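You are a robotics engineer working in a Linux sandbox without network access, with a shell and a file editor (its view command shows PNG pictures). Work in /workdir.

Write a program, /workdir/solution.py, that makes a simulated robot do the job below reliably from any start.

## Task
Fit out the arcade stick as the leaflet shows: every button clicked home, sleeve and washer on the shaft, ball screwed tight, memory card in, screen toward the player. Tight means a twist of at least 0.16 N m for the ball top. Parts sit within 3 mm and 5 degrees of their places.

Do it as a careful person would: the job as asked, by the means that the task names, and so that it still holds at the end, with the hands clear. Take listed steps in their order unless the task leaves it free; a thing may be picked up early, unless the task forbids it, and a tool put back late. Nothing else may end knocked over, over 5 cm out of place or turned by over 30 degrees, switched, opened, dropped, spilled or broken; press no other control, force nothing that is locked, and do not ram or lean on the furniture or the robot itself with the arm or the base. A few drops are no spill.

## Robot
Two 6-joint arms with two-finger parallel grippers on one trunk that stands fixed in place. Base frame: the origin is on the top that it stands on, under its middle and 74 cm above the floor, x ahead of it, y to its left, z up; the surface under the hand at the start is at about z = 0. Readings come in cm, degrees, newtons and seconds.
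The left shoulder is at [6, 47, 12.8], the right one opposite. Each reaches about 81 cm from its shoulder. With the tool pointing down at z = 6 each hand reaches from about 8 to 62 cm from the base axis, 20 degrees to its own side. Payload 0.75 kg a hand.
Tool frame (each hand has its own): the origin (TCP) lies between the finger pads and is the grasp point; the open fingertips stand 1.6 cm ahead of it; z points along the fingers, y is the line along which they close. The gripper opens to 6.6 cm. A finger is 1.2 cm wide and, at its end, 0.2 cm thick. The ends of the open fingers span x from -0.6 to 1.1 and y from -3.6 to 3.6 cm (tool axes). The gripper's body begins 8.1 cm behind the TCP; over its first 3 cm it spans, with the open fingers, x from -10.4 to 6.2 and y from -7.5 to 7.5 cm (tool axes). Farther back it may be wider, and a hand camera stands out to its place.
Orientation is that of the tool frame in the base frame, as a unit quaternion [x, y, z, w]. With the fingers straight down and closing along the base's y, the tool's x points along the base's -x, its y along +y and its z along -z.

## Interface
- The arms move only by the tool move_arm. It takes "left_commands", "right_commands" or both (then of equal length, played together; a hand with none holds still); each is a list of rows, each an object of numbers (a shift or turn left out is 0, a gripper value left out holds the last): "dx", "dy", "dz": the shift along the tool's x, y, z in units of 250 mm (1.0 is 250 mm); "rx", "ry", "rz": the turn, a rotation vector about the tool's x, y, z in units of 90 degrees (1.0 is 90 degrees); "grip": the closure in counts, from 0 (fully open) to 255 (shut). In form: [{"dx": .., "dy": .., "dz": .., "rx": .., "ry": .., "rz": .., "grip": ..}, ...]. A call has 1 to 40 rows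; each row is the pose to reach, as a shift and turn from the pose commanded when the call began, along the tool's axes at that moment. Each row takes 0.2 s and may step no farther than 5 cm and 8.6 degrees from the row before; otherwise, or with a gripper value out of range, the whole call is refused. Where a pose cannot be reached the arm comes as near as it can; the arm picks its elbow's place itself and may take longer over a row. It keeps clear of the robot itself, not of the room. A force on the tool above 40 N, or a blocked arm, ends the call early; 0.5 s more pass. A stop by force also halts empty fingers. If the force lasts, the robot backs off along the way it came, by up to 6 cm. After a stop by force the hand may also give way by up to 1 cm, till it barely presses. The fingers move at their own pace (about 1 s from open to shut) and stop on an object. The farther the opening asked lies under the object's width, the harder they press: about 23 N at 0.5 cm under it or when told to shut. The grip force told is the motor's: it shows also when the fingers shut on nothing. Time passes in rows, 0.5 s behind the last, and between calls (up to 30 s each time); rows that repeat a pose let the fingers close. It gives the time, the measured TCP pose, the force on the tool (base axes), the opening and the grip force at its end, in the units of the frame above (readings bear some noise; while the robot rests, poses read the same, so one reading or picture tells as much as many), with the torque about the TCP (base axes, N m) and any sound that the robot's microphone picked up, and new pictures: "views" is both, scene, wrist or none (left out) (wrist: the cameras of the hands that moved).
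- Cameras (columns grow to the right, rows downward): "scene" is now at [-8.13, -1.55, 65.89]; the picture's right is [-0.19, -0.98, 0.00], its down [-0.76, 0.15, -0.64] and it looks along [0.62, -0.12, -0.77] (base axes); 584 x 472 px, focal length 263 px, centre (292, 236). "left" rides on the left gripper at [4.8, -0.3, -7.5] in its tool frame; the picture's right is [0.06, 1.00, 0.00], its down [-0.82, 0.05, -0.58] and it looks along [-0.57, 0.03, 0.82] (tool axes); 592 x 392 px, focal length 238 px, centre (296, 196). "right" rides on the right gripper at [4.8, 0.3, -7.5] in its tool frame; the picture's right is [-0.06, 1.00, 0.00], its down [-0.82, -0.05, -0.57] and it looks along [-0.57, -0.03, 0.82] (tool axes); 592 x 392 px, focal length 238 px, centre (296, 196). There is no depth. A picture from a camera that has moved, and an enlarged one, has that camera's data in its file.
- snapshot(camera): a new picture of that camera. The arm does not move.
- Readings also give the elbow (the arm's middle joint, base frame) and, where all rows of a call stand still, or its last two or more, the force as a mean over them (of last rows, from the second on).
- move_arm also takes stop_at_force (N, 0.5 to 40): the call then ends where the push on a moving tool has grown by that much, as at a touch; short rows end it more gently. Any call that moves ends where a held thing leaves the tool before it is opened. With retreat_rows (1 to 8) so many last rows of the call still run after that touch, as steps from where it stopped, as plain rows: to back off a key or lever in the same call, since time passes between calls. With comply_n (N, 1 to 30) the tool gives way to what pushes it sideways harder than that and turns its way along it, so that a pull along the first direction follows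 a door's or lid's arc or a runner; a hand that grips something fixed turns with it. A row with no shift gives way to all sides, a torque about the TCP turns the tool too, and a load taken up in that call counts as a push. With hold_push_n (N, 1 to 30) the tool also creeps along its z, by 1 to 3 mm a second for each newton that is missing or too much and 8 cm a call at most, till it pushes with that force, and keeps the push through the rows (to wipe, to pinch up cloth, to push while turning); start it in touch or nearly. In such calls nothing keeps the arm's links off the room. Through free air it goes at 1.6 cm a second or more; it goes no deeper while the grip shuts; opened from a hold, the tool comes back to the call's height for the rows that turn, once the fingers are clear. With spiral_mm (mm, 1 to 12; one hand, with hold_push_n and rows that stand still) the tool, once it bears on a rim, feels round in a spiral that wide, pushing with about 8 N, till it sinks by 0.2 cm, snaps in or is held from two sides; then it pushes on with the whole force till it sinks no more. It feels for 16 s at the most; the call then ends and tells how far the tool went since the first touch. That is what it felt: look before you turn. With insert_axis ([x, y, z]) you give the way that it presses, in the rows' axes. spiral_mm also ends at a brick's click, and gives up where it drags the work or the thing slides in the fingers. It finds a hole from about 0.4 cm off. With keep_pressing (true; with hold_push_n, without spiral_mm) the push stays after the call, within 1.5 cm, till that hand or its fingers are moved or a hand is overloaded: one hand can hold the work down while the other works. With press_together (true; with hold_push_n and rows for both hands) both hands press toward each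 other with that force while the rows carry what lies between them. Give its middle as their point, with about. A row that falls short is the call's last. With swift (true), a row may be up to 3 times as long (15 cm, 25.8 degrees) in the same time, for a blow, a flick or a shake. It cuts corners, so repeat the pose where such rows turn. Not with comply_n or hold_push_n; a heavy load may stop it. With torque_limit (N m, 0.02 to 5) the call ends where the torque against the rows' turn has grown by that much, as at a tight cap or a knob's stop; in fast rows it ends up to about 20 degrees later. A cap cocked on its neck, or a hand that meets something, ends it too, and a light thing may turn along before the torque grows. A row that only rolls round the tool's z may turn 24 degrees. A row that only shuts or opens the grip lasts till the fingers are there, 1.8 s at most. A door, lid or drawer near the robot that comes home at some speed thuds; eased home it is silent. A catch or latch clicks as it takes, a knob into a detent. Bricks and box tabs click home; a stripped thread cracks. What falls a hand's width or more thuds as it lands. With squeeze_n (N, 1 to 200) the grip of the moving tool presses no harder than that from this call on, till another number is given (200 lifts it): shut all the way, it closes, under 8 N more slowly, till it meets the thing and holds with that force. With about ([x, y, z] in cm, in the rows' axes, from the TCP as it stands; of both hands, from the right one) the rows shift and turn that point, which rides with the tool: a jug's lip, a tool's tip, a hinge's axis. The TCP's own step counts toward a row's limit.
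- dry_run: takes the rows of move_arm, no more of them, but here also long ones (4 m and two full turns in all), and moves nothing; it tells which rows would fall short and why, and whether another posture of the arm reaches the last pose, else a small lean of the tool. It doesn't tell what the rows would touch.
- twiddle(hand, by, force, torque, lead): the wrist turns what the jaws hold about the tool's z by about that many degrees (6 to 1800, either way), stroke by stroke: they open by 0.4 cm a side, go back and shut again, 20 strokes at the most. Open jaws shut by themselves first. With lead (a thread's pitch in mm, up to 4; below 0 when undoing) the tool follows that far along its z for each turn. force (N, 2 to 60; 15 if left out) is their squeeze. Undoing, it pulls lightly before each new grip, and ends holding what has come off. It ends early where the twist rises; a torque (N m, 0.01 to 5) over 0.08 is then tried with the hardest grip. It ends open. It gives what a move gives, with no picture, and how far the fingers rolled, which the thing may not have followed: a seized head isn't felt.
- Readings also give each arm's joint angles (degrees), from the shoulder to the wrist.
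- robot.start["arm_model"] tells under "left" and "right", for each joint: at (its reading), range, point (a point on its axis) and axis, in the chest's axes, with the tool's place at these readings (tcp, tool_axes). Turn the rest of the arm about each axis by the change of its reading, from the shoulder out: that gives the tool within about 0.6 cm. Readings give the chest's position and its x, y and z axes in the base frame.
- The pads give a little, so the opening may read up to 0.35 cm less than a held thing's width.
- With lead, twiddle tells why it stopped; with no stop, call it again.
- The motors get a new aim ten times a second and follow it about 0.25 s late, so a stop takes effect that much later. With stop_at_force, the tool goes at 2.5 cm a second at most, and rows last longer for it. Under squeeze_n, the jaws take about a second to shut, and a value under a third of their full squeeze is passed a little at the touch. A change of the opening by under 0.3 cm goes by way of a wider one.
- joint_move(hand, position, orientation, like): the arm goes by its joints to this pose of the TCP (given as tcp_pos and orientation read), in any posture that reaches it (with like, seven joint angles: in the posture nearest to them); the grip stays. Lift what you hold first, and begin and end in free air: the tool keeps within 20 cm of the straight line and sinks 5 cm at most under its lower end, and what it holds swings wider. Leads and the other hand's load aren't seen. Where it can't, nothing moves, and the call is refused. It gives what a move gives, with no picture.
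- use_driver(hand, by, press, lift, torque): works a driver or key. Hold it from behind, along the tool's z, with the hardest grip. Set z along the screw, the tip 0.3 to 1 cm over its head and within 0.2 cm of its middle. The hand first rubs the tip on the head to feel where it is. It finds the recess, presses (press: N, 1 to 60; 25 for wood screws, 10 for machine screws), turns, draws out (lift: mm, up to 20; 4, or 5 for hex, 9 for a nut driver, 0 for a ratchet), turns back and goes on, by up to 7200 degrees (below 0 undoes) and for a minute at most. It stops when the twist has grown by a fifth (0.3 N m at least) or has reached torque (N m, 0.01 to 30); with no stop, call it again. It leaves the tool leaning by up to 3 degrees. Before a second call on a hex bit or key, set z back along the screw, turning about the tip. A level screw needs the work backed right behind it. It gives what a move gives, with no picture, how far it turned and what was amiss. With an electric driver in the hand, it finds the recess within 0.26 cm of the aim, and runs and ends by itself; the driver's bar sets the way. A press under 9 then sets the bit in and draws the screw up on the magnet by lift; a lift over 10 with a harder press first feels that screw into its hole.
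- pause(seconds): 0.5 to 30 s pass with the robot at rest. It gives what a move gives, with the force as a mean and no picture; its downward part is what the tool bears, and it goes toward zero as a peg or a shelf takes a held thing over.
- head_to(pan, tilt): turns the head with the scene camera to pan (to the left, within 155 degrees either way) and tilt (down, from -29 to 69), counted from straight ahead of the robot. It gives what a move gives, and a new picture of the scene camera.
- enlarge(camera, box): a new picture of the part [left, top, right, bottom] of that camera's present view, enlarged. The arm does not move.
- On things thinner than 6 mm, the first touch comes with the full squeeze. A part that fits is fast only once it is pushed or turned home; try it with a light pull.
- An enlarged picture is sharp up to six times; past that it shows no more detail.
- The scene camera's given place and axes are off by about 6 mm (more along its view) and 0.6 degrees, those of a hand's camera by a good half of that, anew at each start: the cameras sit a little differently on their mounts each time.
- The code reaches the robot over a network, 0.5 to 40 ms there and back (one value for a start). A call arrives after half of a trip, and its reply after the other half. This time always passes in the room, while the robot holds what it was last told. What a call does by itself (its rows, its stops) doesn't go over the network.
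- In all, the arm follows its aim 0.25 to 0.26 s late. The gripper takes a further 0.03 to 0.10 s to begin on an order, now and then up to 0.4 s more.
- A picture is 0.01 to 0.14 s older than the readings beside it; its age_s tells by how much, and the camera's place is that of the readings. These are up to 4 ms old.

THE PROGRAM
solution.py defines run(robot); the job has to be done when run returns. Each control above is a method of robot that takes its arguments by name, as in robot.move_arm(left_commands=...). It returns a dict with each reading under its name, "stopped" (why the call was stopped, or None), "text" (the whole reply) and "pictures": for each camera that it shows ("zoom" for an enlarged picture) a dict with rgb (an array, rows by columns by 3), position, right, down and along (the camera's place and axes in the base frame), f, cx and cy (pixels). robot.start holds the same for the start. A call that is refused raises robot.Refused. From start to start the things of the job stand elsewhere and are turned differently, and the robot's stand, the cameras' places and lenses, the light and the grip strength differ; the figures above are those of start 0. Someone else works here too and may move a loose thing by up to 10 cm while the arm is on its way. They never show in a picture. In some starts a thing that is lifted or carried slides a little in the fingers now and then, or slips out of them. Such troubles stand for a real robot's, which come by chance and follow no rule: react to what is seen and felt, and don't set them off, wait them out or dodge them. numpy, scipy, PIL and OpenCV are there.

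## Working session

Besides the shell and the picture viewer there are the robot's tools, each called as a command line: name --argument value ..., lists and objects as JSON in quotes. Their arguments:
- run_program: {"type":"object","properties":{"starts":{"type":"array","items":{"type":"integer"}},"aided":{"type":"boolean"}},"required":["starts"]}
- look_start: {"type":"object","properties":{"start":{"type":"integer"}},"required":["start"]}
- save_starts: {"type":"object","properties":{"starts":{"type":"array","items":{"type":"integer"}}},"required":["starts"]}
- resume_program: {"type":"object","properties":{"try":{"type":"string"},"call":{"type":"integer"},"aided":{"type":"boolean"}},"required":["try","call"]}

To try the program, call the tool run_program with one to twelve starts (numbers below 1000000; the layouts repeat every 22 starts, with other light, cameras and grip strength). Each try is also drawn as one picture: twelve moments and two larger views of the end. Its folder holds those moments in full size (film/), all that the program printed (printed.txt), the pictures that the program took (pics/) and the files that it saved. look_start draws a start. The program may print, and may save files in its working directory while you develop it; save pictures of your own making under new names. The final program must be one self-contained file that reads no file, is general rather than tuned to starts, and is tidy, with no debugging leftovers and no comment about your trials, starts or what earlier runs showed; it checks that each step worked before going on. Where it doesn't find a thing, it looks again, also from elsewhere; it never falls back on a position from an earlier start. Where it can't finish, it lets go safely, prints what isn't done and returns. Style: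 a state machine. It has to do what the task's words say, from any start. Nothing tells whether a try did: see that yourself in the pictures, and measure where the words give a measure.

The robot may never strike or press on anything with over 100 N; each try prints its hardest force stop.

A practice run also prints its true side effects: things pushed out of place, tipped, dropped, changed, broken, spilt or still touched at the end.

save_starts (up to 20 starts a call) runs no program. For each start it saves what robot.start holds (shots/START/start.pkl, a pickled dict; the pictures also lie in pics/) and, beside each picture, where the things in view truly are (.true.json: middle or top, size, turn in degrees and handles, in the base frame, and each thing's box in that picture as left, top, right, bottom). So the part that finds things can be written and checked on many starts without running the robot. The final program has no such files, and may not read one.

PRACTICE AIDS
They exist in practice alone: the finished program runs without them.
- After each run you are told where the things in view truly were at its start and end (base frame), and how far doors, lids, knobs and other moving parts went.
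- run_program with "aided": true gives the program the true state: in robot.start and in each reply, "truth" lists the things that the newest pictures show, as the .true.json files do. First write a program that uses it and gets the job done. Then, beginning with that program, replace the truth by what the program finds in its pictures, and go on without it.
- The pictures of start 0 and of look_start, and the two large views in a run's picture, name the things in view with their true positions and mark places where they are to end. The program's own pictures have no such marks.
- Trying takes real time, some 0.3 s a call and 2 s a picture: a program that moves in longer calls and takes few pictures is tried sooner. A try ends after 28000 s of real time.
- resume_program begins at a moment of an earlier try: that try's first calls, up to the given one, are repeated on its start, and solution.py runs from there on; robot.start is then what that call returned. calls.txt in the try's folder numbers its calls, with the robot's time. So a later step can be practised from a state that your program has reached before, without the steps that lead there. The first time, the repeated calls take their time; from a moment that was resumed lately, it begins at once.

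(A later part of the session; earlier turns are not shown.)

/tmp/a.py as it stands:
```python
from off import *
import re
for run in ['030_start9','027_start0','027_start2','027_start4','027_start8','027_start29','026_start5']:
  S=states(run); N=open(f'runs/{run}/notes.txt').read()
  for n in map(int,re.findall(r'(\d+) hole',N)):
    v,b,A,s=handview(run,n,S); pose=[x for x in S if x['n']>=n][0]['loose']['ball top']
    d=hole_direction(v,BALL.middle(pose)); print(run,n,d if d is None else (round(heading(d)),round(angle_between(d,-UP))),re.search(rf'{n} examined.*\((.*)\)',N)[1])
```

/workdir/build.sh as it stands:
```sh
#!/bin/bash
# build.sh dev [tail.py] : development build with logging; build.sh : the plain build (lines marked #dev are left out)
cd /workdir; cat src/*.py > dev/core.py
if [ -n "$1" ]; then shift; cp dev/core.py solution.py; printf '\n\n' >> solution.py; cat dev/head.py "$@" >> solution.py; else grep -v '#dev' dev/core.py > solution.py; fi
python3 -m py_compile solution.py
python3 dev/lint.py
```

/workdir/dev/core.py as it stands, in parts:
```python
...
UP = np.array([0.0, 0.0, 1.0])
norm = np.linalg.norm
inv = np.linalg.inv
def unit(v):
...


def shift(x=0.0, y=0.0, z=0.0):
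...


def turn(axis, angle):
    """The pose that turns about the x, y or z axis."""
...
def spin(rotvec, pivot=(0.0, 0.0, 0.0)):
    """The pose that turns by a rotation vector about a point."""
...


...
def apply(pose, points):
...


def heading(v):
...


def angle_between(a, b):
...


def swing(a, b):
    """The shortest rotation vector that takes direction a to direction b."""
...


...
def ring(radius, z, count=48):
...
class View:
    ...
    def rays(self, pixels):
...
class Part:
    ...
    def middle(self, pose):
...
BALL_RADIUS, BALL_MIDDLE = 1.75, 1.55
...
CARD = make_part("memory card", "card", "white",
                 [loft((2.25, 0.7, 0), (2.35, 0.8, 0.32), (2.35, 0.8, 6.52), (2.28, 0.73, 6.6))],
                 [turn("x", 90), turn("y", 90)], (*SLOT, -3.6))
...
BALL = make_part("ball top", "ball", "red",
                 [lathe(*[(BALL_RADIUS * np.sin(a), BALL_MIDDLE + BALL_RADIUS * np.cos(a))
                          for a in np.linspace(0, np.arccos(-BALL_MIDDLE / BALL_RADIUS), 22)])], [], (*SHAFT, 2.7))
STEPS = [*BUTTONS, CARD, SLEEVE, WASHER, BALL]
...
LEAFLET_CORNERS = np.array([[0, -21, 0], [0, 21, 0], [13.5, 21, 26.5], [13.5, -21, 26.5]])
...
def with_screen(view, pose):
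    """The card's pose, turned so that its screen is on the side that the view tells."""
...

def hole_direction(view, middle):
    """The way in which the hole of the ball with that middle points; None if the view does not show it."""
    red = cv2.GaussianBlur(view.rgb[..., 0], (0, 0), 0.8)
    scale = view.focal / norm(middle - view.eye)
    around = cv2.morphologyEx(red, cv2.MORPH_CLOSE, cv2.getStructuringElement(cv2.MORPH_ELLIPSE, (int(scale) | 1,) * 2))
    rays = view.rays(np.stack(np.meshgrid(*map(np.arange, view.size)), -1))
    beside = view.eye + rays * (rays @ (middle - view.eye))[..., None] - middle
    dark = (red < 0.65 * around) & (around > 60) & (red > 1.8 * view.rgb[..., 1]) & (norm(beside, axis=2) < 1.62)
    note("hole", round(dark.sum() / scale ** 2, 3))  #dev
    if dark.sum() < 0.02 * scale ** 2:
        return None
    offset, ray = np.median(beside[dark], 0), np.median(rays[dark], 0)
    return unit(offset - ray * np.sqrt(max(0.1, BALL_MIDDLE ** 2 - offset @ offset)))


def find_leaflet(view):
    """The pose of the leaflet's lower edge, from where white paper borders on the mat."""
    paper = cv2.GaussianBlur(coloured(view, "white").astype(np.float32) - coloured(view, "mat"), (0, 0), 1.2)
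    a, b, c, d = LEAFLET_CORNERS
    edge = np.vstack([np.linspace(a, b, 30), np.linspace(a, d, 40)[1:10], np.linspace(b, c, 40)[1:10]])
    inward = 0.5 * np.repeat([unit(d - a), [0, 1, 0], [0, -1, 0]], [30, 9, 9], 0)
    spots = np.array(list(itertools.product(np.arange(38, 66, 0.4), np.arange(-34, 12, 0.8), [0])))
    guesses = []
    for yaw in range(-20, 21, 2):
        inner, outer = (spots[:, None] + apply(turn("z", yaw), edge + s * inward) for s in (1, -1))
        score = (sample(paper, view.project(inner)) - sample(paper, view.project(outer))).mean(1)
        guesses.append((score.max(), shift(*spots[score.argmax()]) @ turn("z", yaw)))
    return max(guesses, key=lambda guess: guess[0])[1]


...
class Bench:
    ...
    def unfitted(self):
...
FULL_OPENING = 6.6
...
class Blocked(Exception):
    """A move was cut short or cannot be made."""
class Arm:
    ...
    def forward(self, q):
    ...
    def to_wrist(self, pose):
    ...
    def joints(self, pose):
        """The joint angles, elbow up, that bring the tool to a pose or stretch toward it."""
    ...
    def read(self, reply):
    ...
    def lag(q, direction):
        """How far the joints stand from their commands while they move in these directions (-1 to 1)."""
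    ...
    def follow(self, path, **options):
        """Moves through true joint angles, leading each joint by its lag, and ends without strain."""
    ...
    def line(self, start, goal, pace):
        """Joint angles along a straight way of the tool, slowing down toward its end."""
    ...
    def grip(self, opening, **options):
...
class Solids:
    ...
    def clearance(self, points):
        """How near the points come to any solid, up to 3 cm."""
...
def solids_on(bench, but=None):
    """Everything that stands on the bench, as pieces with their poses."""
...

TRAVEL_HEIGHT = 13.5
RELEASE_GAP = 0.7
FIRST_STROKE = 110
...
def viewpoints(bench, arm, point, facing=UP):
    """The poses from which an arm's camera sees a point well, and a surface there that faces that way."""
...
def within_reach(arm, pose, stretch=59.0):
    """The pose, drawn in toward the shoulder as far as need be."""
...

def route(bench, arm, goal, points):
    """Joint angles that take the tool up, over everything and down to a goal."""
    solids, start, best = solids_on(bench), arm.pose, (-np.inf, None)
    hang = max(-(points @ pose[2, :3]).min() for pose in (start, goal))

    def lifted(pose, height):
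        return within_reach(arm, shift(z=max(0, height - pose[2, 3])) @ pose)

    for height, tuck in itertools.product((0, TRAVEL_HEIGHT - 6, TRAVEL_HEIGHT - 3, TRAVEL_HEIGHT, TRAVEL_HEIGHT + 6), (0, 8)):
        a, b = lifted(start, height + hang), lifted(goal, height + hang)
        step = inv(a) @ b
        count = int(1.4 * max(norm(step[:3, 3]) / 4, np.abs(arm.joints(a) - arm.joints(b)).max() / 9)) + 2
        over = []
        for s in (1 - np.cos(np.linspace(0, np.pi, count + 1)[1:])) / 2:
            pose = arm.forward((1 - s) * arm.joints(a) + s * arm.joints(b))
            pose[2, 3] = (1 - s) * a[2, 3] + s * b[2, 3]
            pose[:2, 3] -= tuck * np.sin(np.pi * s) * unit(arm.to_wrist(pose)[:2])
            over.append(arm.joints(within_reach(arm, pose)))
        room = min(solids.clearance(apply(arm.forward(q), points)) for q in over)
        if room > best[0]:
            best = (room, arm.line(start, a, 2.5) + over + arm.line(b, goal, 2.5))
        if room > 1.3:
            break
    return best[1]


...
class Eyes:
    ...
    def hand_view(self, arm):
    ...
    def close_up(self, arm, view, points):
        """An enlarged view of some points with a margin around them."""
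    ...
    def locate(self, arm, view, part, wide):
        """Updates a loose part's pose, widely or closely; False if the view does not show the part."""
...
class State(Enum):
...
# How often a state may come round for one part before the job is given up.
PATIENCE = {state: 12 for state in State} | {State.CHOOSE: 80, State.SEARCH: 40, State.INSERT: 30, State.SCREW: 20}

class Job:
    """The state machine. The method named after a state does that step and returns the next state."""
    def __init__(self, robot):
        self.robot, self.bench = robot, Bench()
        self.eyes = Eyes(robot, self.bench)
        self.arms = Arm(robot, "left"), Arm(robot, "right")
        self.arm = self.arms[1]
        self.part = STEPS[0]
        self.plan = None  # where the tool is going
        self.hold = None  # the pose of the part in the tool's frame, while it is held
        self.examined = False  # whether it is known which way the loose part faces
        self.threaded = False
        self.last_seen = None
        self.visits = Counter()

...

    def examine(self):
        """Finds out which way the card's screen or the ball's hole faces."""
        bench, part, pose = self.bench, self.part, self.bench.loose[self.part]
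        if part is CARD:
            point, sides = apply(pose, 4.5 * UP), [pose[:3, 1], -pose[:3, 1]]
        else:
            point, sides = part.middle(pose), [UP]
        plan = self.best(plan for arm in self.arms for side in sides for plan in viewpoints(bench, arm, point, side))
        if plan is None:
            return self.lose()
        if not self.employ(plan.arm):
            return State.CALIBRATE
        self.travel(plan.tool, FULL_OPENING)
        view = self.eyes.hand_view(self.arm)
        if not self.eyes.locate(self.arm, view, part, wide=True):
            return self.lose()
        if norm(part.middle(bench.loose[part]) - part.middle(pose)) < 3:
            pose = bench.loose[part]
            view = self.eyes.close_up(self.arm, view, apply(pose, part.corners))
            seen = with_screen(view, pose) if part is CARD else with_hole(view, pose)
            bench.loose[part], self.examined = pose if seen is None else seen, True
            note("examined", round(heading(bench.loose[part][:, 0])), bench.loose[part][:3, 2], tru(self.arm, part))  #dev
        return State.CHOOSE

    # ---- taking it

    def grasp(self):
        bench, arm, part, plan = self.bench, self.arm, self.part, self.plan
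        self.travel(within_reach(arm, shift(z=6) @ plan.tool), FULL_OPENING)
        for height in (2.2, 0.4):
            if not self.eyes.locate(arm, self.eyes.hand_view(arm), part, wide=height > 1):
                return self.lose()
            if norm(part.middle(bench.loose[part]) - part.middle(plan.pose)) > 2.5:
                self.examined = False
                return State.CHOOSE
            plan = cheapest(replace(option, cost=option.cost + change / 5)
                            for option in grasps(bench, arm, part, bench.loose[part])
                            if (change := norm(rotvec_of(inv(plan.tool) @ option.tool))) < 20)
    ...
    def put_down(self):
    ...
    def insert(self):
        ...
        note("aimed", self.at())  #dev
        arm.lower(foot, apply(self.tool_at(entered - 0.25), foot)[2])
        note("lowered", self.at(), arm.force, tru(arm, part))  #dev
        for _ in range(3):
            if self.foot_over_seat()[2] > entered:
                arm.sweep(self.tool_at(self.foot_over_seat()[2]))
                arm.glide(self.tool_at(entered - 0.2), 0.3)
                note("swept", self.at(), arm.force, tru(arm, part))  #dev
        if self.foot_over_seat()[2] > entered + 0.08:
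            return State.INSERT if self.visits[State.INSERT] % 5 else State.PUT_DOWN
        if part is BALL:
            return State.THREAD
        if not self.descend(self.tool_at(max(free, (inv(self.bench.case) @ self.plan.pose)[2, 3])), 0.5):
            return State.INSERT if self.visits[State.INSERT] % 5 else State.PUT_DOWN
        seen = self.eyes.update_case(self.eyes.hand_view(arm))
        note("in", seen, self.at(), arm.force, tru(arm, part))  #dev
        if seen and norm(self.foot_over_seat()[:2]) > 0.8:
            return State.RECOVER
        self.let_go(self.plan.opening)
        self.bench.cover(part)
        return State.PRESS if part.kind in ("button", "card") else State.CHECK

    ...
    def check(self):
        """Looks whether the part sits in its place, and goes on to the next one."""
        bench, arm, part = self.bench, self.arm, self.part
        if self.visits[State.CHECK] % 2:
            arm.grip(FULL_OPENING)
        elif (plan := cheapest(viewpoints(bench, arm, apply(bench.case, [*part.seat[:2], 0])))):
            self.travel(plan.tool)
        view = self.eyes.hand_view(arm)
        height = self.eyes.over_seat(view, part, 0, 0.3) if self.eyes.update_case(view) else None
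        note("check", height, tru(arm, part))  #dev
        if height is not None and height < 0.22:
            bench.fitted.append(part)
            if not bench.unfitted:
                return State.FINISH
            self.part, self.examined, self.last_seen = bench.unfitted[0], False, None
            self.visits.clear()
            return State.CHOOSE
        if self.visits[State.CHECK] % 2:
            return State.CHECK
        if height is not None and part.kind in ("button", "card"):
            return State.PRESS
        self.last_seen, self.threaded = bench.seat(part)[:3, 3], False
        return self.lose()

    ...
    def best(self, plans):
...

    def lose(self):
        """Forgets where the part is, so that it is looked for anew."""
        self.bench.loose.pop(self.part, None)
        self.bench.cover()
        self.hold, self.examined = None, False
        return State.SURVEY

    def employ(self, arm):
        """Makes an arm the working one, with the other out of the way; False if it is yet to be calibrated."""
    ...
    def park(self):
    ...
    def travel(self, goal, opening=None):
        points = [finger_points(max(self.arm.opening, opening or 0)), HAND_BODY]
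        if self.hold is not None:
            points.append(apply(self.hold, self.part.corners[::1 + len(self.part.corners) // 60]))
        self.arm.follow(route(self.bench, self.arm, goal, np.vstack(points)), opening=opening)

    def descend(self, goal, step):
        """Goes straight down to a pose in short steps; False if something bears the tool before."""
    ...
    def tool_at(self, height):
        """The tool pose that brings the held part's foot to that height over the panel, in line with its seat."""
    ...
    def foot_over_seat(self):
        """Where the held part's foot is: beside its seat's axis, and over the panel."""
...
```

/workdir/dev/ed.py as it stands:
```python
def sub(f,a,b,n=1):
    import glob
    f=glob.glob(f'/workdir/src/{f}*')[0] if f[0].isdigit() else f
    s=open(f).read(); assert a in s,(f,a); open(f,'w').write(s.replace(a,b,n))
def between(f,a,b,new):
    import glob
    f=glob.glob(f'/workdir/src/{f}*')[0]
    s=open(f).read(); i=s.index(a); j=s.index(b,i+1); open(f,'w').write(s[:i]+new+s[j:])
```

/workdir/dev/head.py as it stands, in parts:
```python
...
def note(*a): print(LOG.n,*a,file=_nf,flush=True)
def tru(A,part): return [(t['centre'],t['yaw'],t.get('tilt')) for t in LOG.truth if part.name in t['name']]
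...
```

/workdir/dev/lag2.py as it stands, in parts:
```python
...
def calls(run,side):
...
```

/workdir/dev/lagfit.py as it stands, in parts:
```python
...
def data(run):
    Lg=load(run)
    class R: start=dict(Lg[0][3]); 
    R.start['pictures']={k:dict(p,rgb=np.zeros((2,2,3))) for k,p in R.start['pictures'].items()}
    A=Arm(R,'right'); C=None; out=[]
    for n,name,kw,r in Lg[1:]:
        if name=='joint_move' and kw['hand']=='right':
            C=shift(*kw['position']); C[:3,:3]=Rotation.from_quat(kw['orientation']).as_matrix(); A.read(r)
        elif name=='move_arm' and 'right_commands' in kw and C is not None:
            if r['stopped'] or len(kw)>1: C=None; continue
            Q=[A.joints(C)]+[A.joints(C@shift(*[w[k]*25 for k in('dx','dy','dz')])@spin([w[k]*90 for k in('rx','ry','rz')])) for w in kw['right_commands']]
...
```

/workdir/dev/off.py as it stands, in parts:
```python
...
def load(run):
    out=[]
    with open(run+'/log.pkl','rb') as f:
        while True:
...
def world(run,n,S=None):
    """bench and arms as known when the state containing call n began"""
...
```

View /tmp/m1.png

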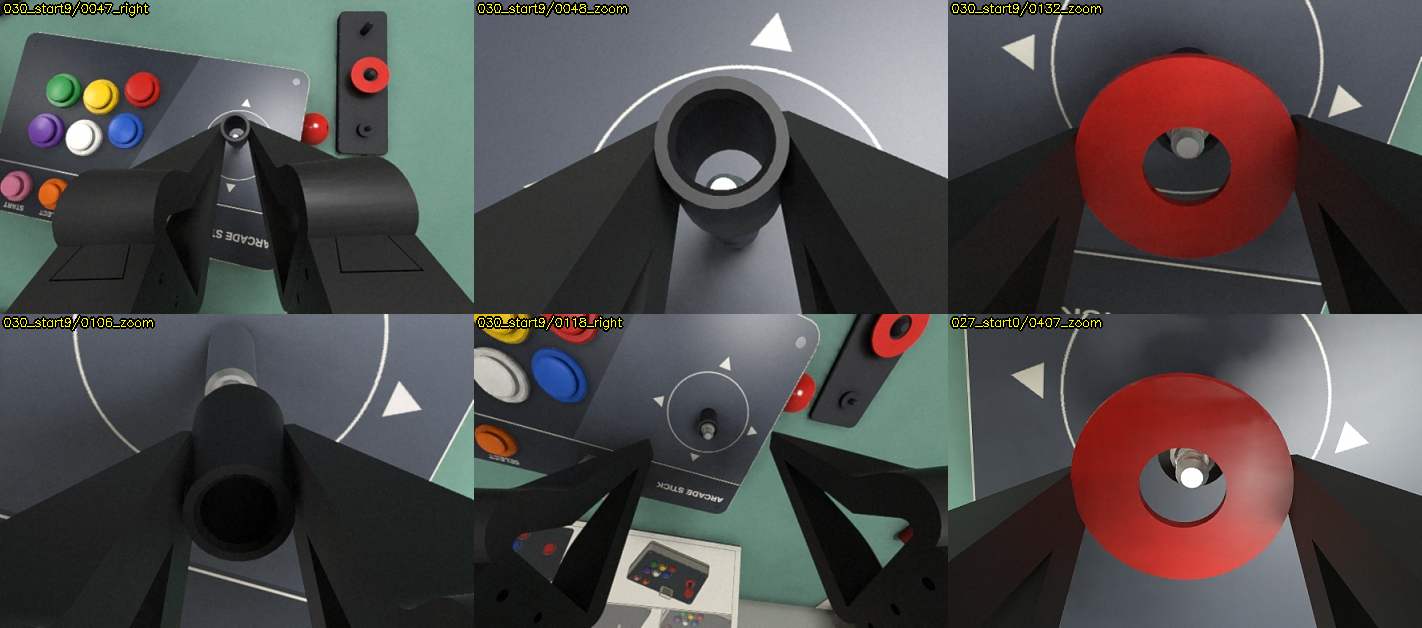

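```bash
cd /workdir && cat > /tmp/e.py <<'E'
from ed import *
between('30','def hole_direction(view, middle):','def find_leaflet','''def hole_direction(view, middle):
    """The way in which the hole of the ball with that middle points; None if the view does not show it."""
    red = cv2.GaussianBlur(view.rgb[..., 0] - view.rgb[..., 1], (0, 0), 0.8)
    scale = view.focal / norm(middle - view.eye)
    around = cv2.morphologyEx(red, cv2.MORPH_CLOSE, cv2.getStructuringElement(cv2.MORPH_ELLIPSE, (int(scale) | 1,) * 2))
    _, labels, stats, centres = cv2.connectedComponentsWithStats(((red < 0.7 * around) | (around < 30)).astype(np.uint8))
    for label in np.argsort(-stats[:, 4]):
        ray = view.rays(centres[label])
        offset = view.eye + ray * (ray @ (middle - view.eye)) - middle
        dark = view.rgb[labels == label, 0].mean() < 0.9 * around[labels == label].mean()
        if dark and 0.015 < stats[label, 4] / scale ** 2 < 0.6 and norm(offset) < 1.65:
            return unit(offset - ray * np.sqrt(max(0.1, BALL_MIDDLE ** 2 - offset @ offset)))
    return None


''')
between('70','    def examine(self):','    # ---- taking it','''    def examine(self):
        """Finds out which way the card's screen or the ball's hole faces."""
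        bench, part, pose = self.bench, self.part, self.bench.loose[self.part]
        if part is CARD:
            point, tours = apply(pose, 4.5 * UP), [[pose[:3, 1], -pose[:3, 1]]]
        else:
            point, tours = part.middle(pose), [[UP]] + [[side] for side in ring(0.87, 0.5, 4) if self.misfits]
        for sides in tours:
            plan = self.best(plan for arm in self.arms for side in sides for plan in viewpoints(bench, arm, point, side))
            if plan is None:
                return self.lose()
            if not self.employ(plan.arm):
                return State.CALIBRATE
            self.travel(plan.tool, FULL_OPENING)
            view = self.eyes.hand_view(self.arm)
            if not self.eyes.locate(self.arm, view, part, wide=True):
                continue
            if norm(part.middle(bench.loose[part]) - part.middle(pose)) > 3:
                return State.EXAMINE
            pose, self.examined = bench.loose[part], True
            view = self.eyes.close_up(self.arm, view, apply(pose, part.corners))
            if part is CARD:
                bench.loose[part] = with_screen(view, pose)
            elif (hole := hole_direction(view, part.middle(pose))) is not None:
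                bench.loose[part], self.misfits = ball_with_hole(pose, hole), 0
                note("hole", hole, tru(self.arm, part))  #dev
                return State.CHOOSE
        if not self.examined:
            return self.lose()
        if part is BALL and angle_between(pose[:3, 2], UP) < 25:
            # A hole that no view shows lies underneath: straight down, or aslant if that did not fit.
            aslant = unit((pose[:3, 3] - self.arm.shoulder) * [1, 1, 0]) * (self.misfits % 2)
            bench.loose[part] = ball_with_hole(pose, aslant - UP)
        note("examined", round(heading(bench.loose[part][:, 0])), bench.loose[part][:3, 2], tru(self.arm, part))  #dev
        return State.CHOOSE

''')
sub('30','def find_leaflet','''def ball_with_hole(pose, direction):
    return spin(swing(-pose[:3, 2], direction), BALL.middle(pose)) @ pose


def find_leaflet''')
sub('70','''        self.threaded = False
''','''        self.misfits = 0  # how often it was laid down again because it would not go in
        self.threaded = False
''')
between('70','        if self.foot_over_seat()[2] > entered + 0.08:','        seen = self.eyes.update_case','''        if self.foot_over_seat()[2] > entered + 0.08:
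            return self.try_again()
        if part is BALL:
            return State.THREAD
        down = self.descend(self.tool_at(max(free, (inv(self.bench.case) @ self.plan.pose)[2, 3])), 0.5)
        if not down and (part is CARD or self.foot_over_seat()[2] > mouth - 0.6):
            return self.try_again()
''')
sub('70','    def lose(self):','''    def try_again(self):
        """Another try at inserting, or after several a new grasp."""
        if self.visits[State.INSERT] % 3:
            return State.INSERT
        self.misfits += 1
        return State.PUT_DOWN

    def lose(self):''')
sub('70','self.part, self.examined, self.last_seen = bench.unfitted[0], False, None','self.part, self.examined, self.misfits, self.last_seen = bench.unfitted[0], False, 0, None')
sub('70','PATIENCE = {state: 12 for state in State}','PATIENCE = {state: 20 for state in State}')
sub('70',', State.SCREW: 20}','}')
E
./py /tmp/e.py; ./py /tmp/a.py
```

```text
030_start9 144 (89, 124) [25.3, 0.1, 1.7], -17.0, 125
030_start9 166 None [44.5, -47.8, 1.7], -107.0, 125
030_start9 270 None [44.5, -47.9, 1.7], -107.0, 125
030_start9 377 None [44.7, -48.3, 1.6], -79.0, 131
030_start9 484 (62, 120) [44.8, -47.9, 1.6], -49.0, 131
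030_start9 586 (116, 128) [45.0, -47.9, 1.6], 13.0, 131
030_start9 607 None [42.7, -47.7, 1.7], -7.0, 54
030_start9 630 None [45.2, -47.8, 1.6], -23.0, 0
027_start0 511 None [47.7, -1.9, 1.6], 18.0, 0
027_start0 533 None [44.9, -47.7, 1.6], -27.0, 0
027_start2 379 None [20.5, -1.2, 1.6], -109.0, 0
027_start4 390 None [51.5, 12.8, 1.6], -164.0, 0
027_start4 414 None [13.7, -10.1, 1.6], 136.0, 0
027_start8 393 None [49.4, -9.2, 1.6], -90.0, 0
027_start29 501 None [36.9, 13.8, 1.6], 12.0, 0
026_start5 43 None [11.2, 2.7, 1.6], -14.0, 0
```

```bash
cd /workdir && cat > /tmp/a.py <<'E'
from off import *
for run in sorted(glob.glob('runs/*')):
    if not os.path.exists(run+'/log.pkl'): continue
    L=load(run)
    for i,(n,name,kw,r) in enumerate(L):
        if 'left the tool' in str(r.get('stopped')):
            print(run,n,r['text'][:600].replace('\n',' | '))
            print('  before',L[i-1][3]['right_tcp_pos'],L[i-1][3]['clock'],len(kw.get('right_commands',[])))
            print('  white', [(m,t['centre'],t.get('tilt')) for m,_,_,x in L[i:i+60] for t in x.get('truth',[]) if 'white' in t['name']][:3], [t for t in L[0][3]['truth'] if t['name']=='leaflet'])
E
./py /tmp/a.py; tail -5 runs/027_start10/printed.txt; rm -f /tmp/m?.png; ls runs/027_start10/my | sed -n 60,80p | tr '\n' ' '
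```

```text
runs/027_start10 53 clock: 83.4 | left_tcp_pos: [30.03, 43.98, 25.65] | left_orientation: [0.0, 1.0, 0.0, -0.008] | left_force: [0.9, 0.0, 0.4] | left_ft_torque: [0.0, 0.11, 0.01] | left_grip_width: 6.6 | left_grasp_force: 0.1 | left_joint angles: [7.1, -21.3, 0.0, 106.1, 0.1, 96.1, 7.1] | left_elbow: [0.69, 47.72, 42.9] | right_tcp_pos: [50.67, -31.94, 13.88] | right_orientation: [-0.686, 0.727, 0.011, 0.015] | right_force: [-5.7, -1.6, -1.3] | right_ft_torque: [0.06, -0.09, 0.0] | right_grip_width: 0.0 | right_grasp_force: 22.7 | right_joint angles: [17.9, 22.8, 0.0, 75.5, 1.8, 80.7, -69.1] | right_elbow: [22.3, -41.7, 38.18] | right joints all
white button: CARRY was cut short (stopped in row 9 (right hand): the held thing left the tool; the commanded pose is now the measured one)
white button: no progress in SEARCH
Not done: white button, blue button, green button, yellow button, red button, pink button, orange button, memory card, sleeve, washer, ball top
0061_zoom.png 0062_zoom.json 0062_zoom.png 0064_right.json 0064_right.png 0066_right.json 0066_right.png 0068_right.json 0068_right.png 0070_right.json 0070_right.png 0072_right.json 0072_right.png 0074_right.json 0074_right.png 0076_right.json 0076_right.png 0078_right.json 0078_right.png 0080_right.json 0080_right.png Traceback (most recent call last):
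  File "/tmp/a.py", line 8, in <module>
    print('  before',L[i-1][3]['right_tcp_pos'],L[i-1][3]['clock'],len(kw.get('right_commands',[])))
                     ~~~~~~~~~^^^^^^^^^^^^^^^^^
KeyError: 'right_tcp_pos'
```

View /workdir/runs/027_start10/film.png

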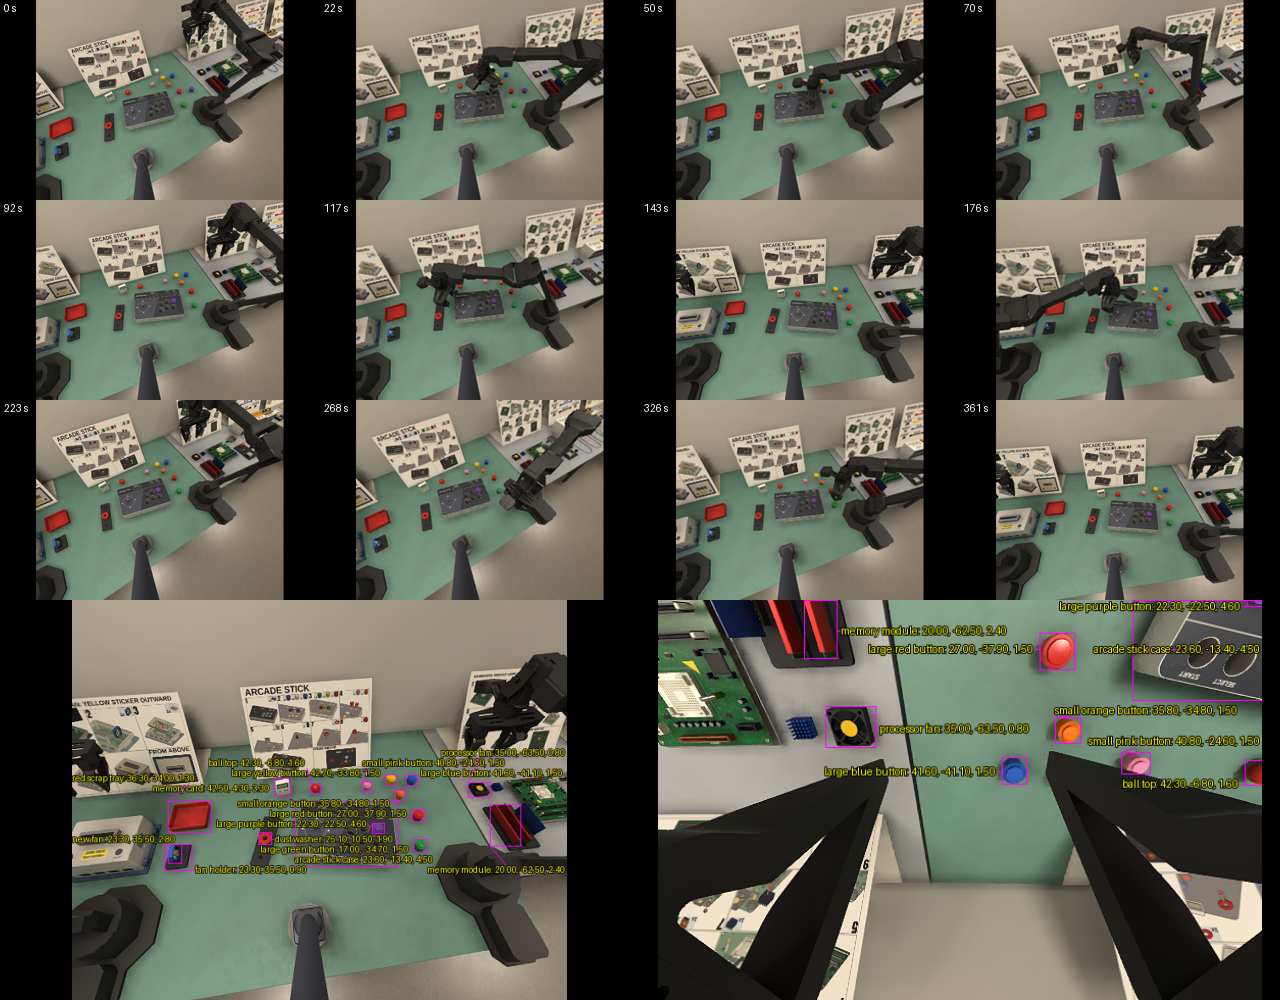

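```bash
cd /workdir && cat > /tmp/a.py <<'E'
from off import *
L=load('runs/027_start10'); s,b,arms=world('027_start10',53)
print([t for t in L[0][3]['truth'] if t['name']=='leaflet']); print(apply(b.leaflet,LEAFLET_CORNERS))
print([(m,t['centre'],t.get('tilt')) for m,_,_,x in L[50:] for t in x.get('truth',[]) if 'white' in t['name']][:4])
from lag2 import calls
A=arms['right']
for c in calls('027_start10','right'):
    if c['n']==53: print(np.array([A.forward(q+A.offsets+A.lag(q,0))[:3,3] for q in c['C']]).round(1).tolist())
print(L[53][3]['text'][-500:])
E
./py /tmp/a.py
```

```text
[{'name': 'leaflet', 'centre': [59.1, 53.0, 13.3], 'size': [42.0, 19.3, 26.5], 'yaw': -90.0, 'tilt': 0, 'foot_top_z': [0.0, 26.5]}]
[[ 50.  -28.6   0. ]
 [ 50.   13.4   0. ]
 [ 63.5  13.4  26.5]
 [ 63.5 -28.6  26.5]]
[(50, [51.4, -33.2, 1.5], 0), (51, [51.4, -33.0, 4.6], 1), (52, [51.4, -33.0, 4.6], 1), (53, [55.8, -26.3, 1.9], 84)]
[[51.5, -33.2, 6.1], [51.6, -33.0, 9.8], [51.5, -33.0, 11.8], [51.5, -33.1, 13.4], [51.5, -33.1, 14.4], [51.5, -33.1, 14.8], [51.0, -32.6, 14.3], [50.0, -31.4, 14.3], [48.3, -29.6, 14.3], [46.1, -27.4, 14.3], [43.2, -25.1, 14.2], [39.8, -23.0, 14.2], [36.3, -21.3, 14.1], [32.8, -20.1, 14.1], [29.5, -19.4, 14.0], [26.9, -19.0, 14.0], [24.9, -19.0, 13.9], [23.6, -19.0, 13.9], [23.2, -19.0, 13.9], [23.2, -19.0, 10.7], [23.2, -19.0, 9.9], [23.2, -19.0, 9.9], [23.3, -18.9, 10.6]]
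ce: [-5.7, -1.6, -1.3]
right_ft_torque: [0.06, -0.09, 0.0]
right_grip_width: 0.0
right_grasp_force: 22.7
right_joint angles: [17.9, 22.8, 0.0, 75.5, 1.8, 80.7, -69.1]
right_elbow: [22.3, -41.7, 38.18]
right joints allow a turn about the tool's z of: [240.0, -100.0]
chest position: [0.01, -0.01, 12.81]
chest axes: [[1.0, 0.0, 0.0], [0.0, 1.0, 0.0], [0.0, 0.0, 1.0]]
head pan, tilt: [-20.0, 58.0]
stopped in row 9 (right hand): the held thing left the tool; the commanded pose is now the measured one
```

```bash
cd /workdir && cat > /tmp/e.py <<'E'
from ed import *
import glob
f=glob.glob('/workdir/src/50*')[0]; s=open(f).read(); s=s[:s.index('def route(')]+'''def route(bench, arm, goal, points, lowest):
    """Joint angles that take the tool to a goal, with these of its points over that height and clear of everything."""
    solids, start, options = solids_on(bench), arm.pose, []
    a, b = arm.joints(start), arm.joints(goal)
    count = int(1.4 * max(norm((goal - start)[:3, 3]) / 3.5, np.abs(a - b).max() / 9)) + 3

    def raised(pose, height):
        return within_reach(arm, shift(z=height - pose[2, 3]) @ pose)

    for tuck in (0, 8):
        poses, needs, rooms = [], [], []
        for share in (1 - np.cos(np.linspace(0, np.pi, count))) / 2:
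            pose = arm.forward(a + share * (b - a))
            pose[:2, 3] -= tuck * np.sin(np.pi * share) * unit(arm.to_wrist(pose)[:2])
            heights = lowest - (points @ pose[2, :3]).min() + np.array([0, 1, 2, 3, 4, 5, 6, 7, 9, 12, 16])
            room = np.minimum([solids.clearance(apply(raised(pose, z), points)) for z in heights], 1.5)
            poses.append(pose)
            needs.append(heights[np.argmax(room > room.max() - 0.1)])
            rooms.append(room.max())
        needs[0], needs[-1] = max(needs[0], start[2, 3]), max(needs[-1], goal[2, 3])
        way = np.r_[0, np.cumsum(norm(np.diff([pose[:2, 3] for pose in poses], axis=0), axis=1))]
        heights = (needs - 0.4 * np.maximum(0, np.abs(way - way[:, None]) - 2)).max(1)
        options.append((heights.mean() + tuck / 4 - 20 * min(rooms), list(map(raised, poses, heights))))
    poses = min(options, key=lambda option: option[0])[1]
    return arm.line(start, poses[0], 2) + [arm.joints(pose) for pose in poses[1:]] + arm.line(poses[-1], goal, 2)


'''
open(f,'w').write(s)
sub('50','TRAVEL_HEIGHT = 13.5\n','')
sub('70','''        self.arm.follow(route(self.bench, self.arm, goal, np.vstack(points)), opening=opening)''','''        path = route(self.bench, self.arm, goal, np.vstack(points), 7.5 if self.hold is None else 4)
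        path = maybe_drop(self, path)  #dev
        self.arm.follow(path, opening=opening)''')
E
./py /tmp/e.py
cat >> dev/head.py <<'E'
def maybe_drop(j,path): return path
E
cat > dev/drop.py <<'E'
DROPPED=set(); RNG=np.random.default_rng()
def maybe_drop(j,path):
    if j.hold is None or j.part in DROPPED: return path
    DROPPED.add(j.part); A=j.arm; k=RNG.integers(3,len(path)); up=RNG.uniform(0,3); tilt=RNG.uniform(-20,20)
    path=[A.joints(within_reach(A,shift(z=up*s)@A.forward(q)@turn('y',tilt*s))) for q,s in zip(path[:k],np.linspace(0,1,k))]
    A.follow(path); A.grip(A.opening+1); A.grip(0); note('DROP',j.part.name,A.pose[:3,3]); raise Blocked('test drop')
_check=Job.check
def _skip(j):
    note('!! blocked GAVE UP',j.part.name); STEPS.remove(j.part); j.visits.clear(); j.bench.loose.pop(j.part,None)
    if j.hold is not None: j.put_down()
    if not j.bench.unfitted: j.park(); return State.DONE
    j.part,j.examined,j.misfits,j.last_seen=j.bench.unfitted[0],False,0,None; return State.CHOOSE
_finish=Job.finish
Job.finish=lambda j:_skip(j) if j.bench.unfitted else _finish(j)
PATIENCE.update({State.SEARCH:12,State.GRASP:9,State.SURVEY:5})
E
./build.sh dev dev/drop.py
```

```text
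(no output)
```

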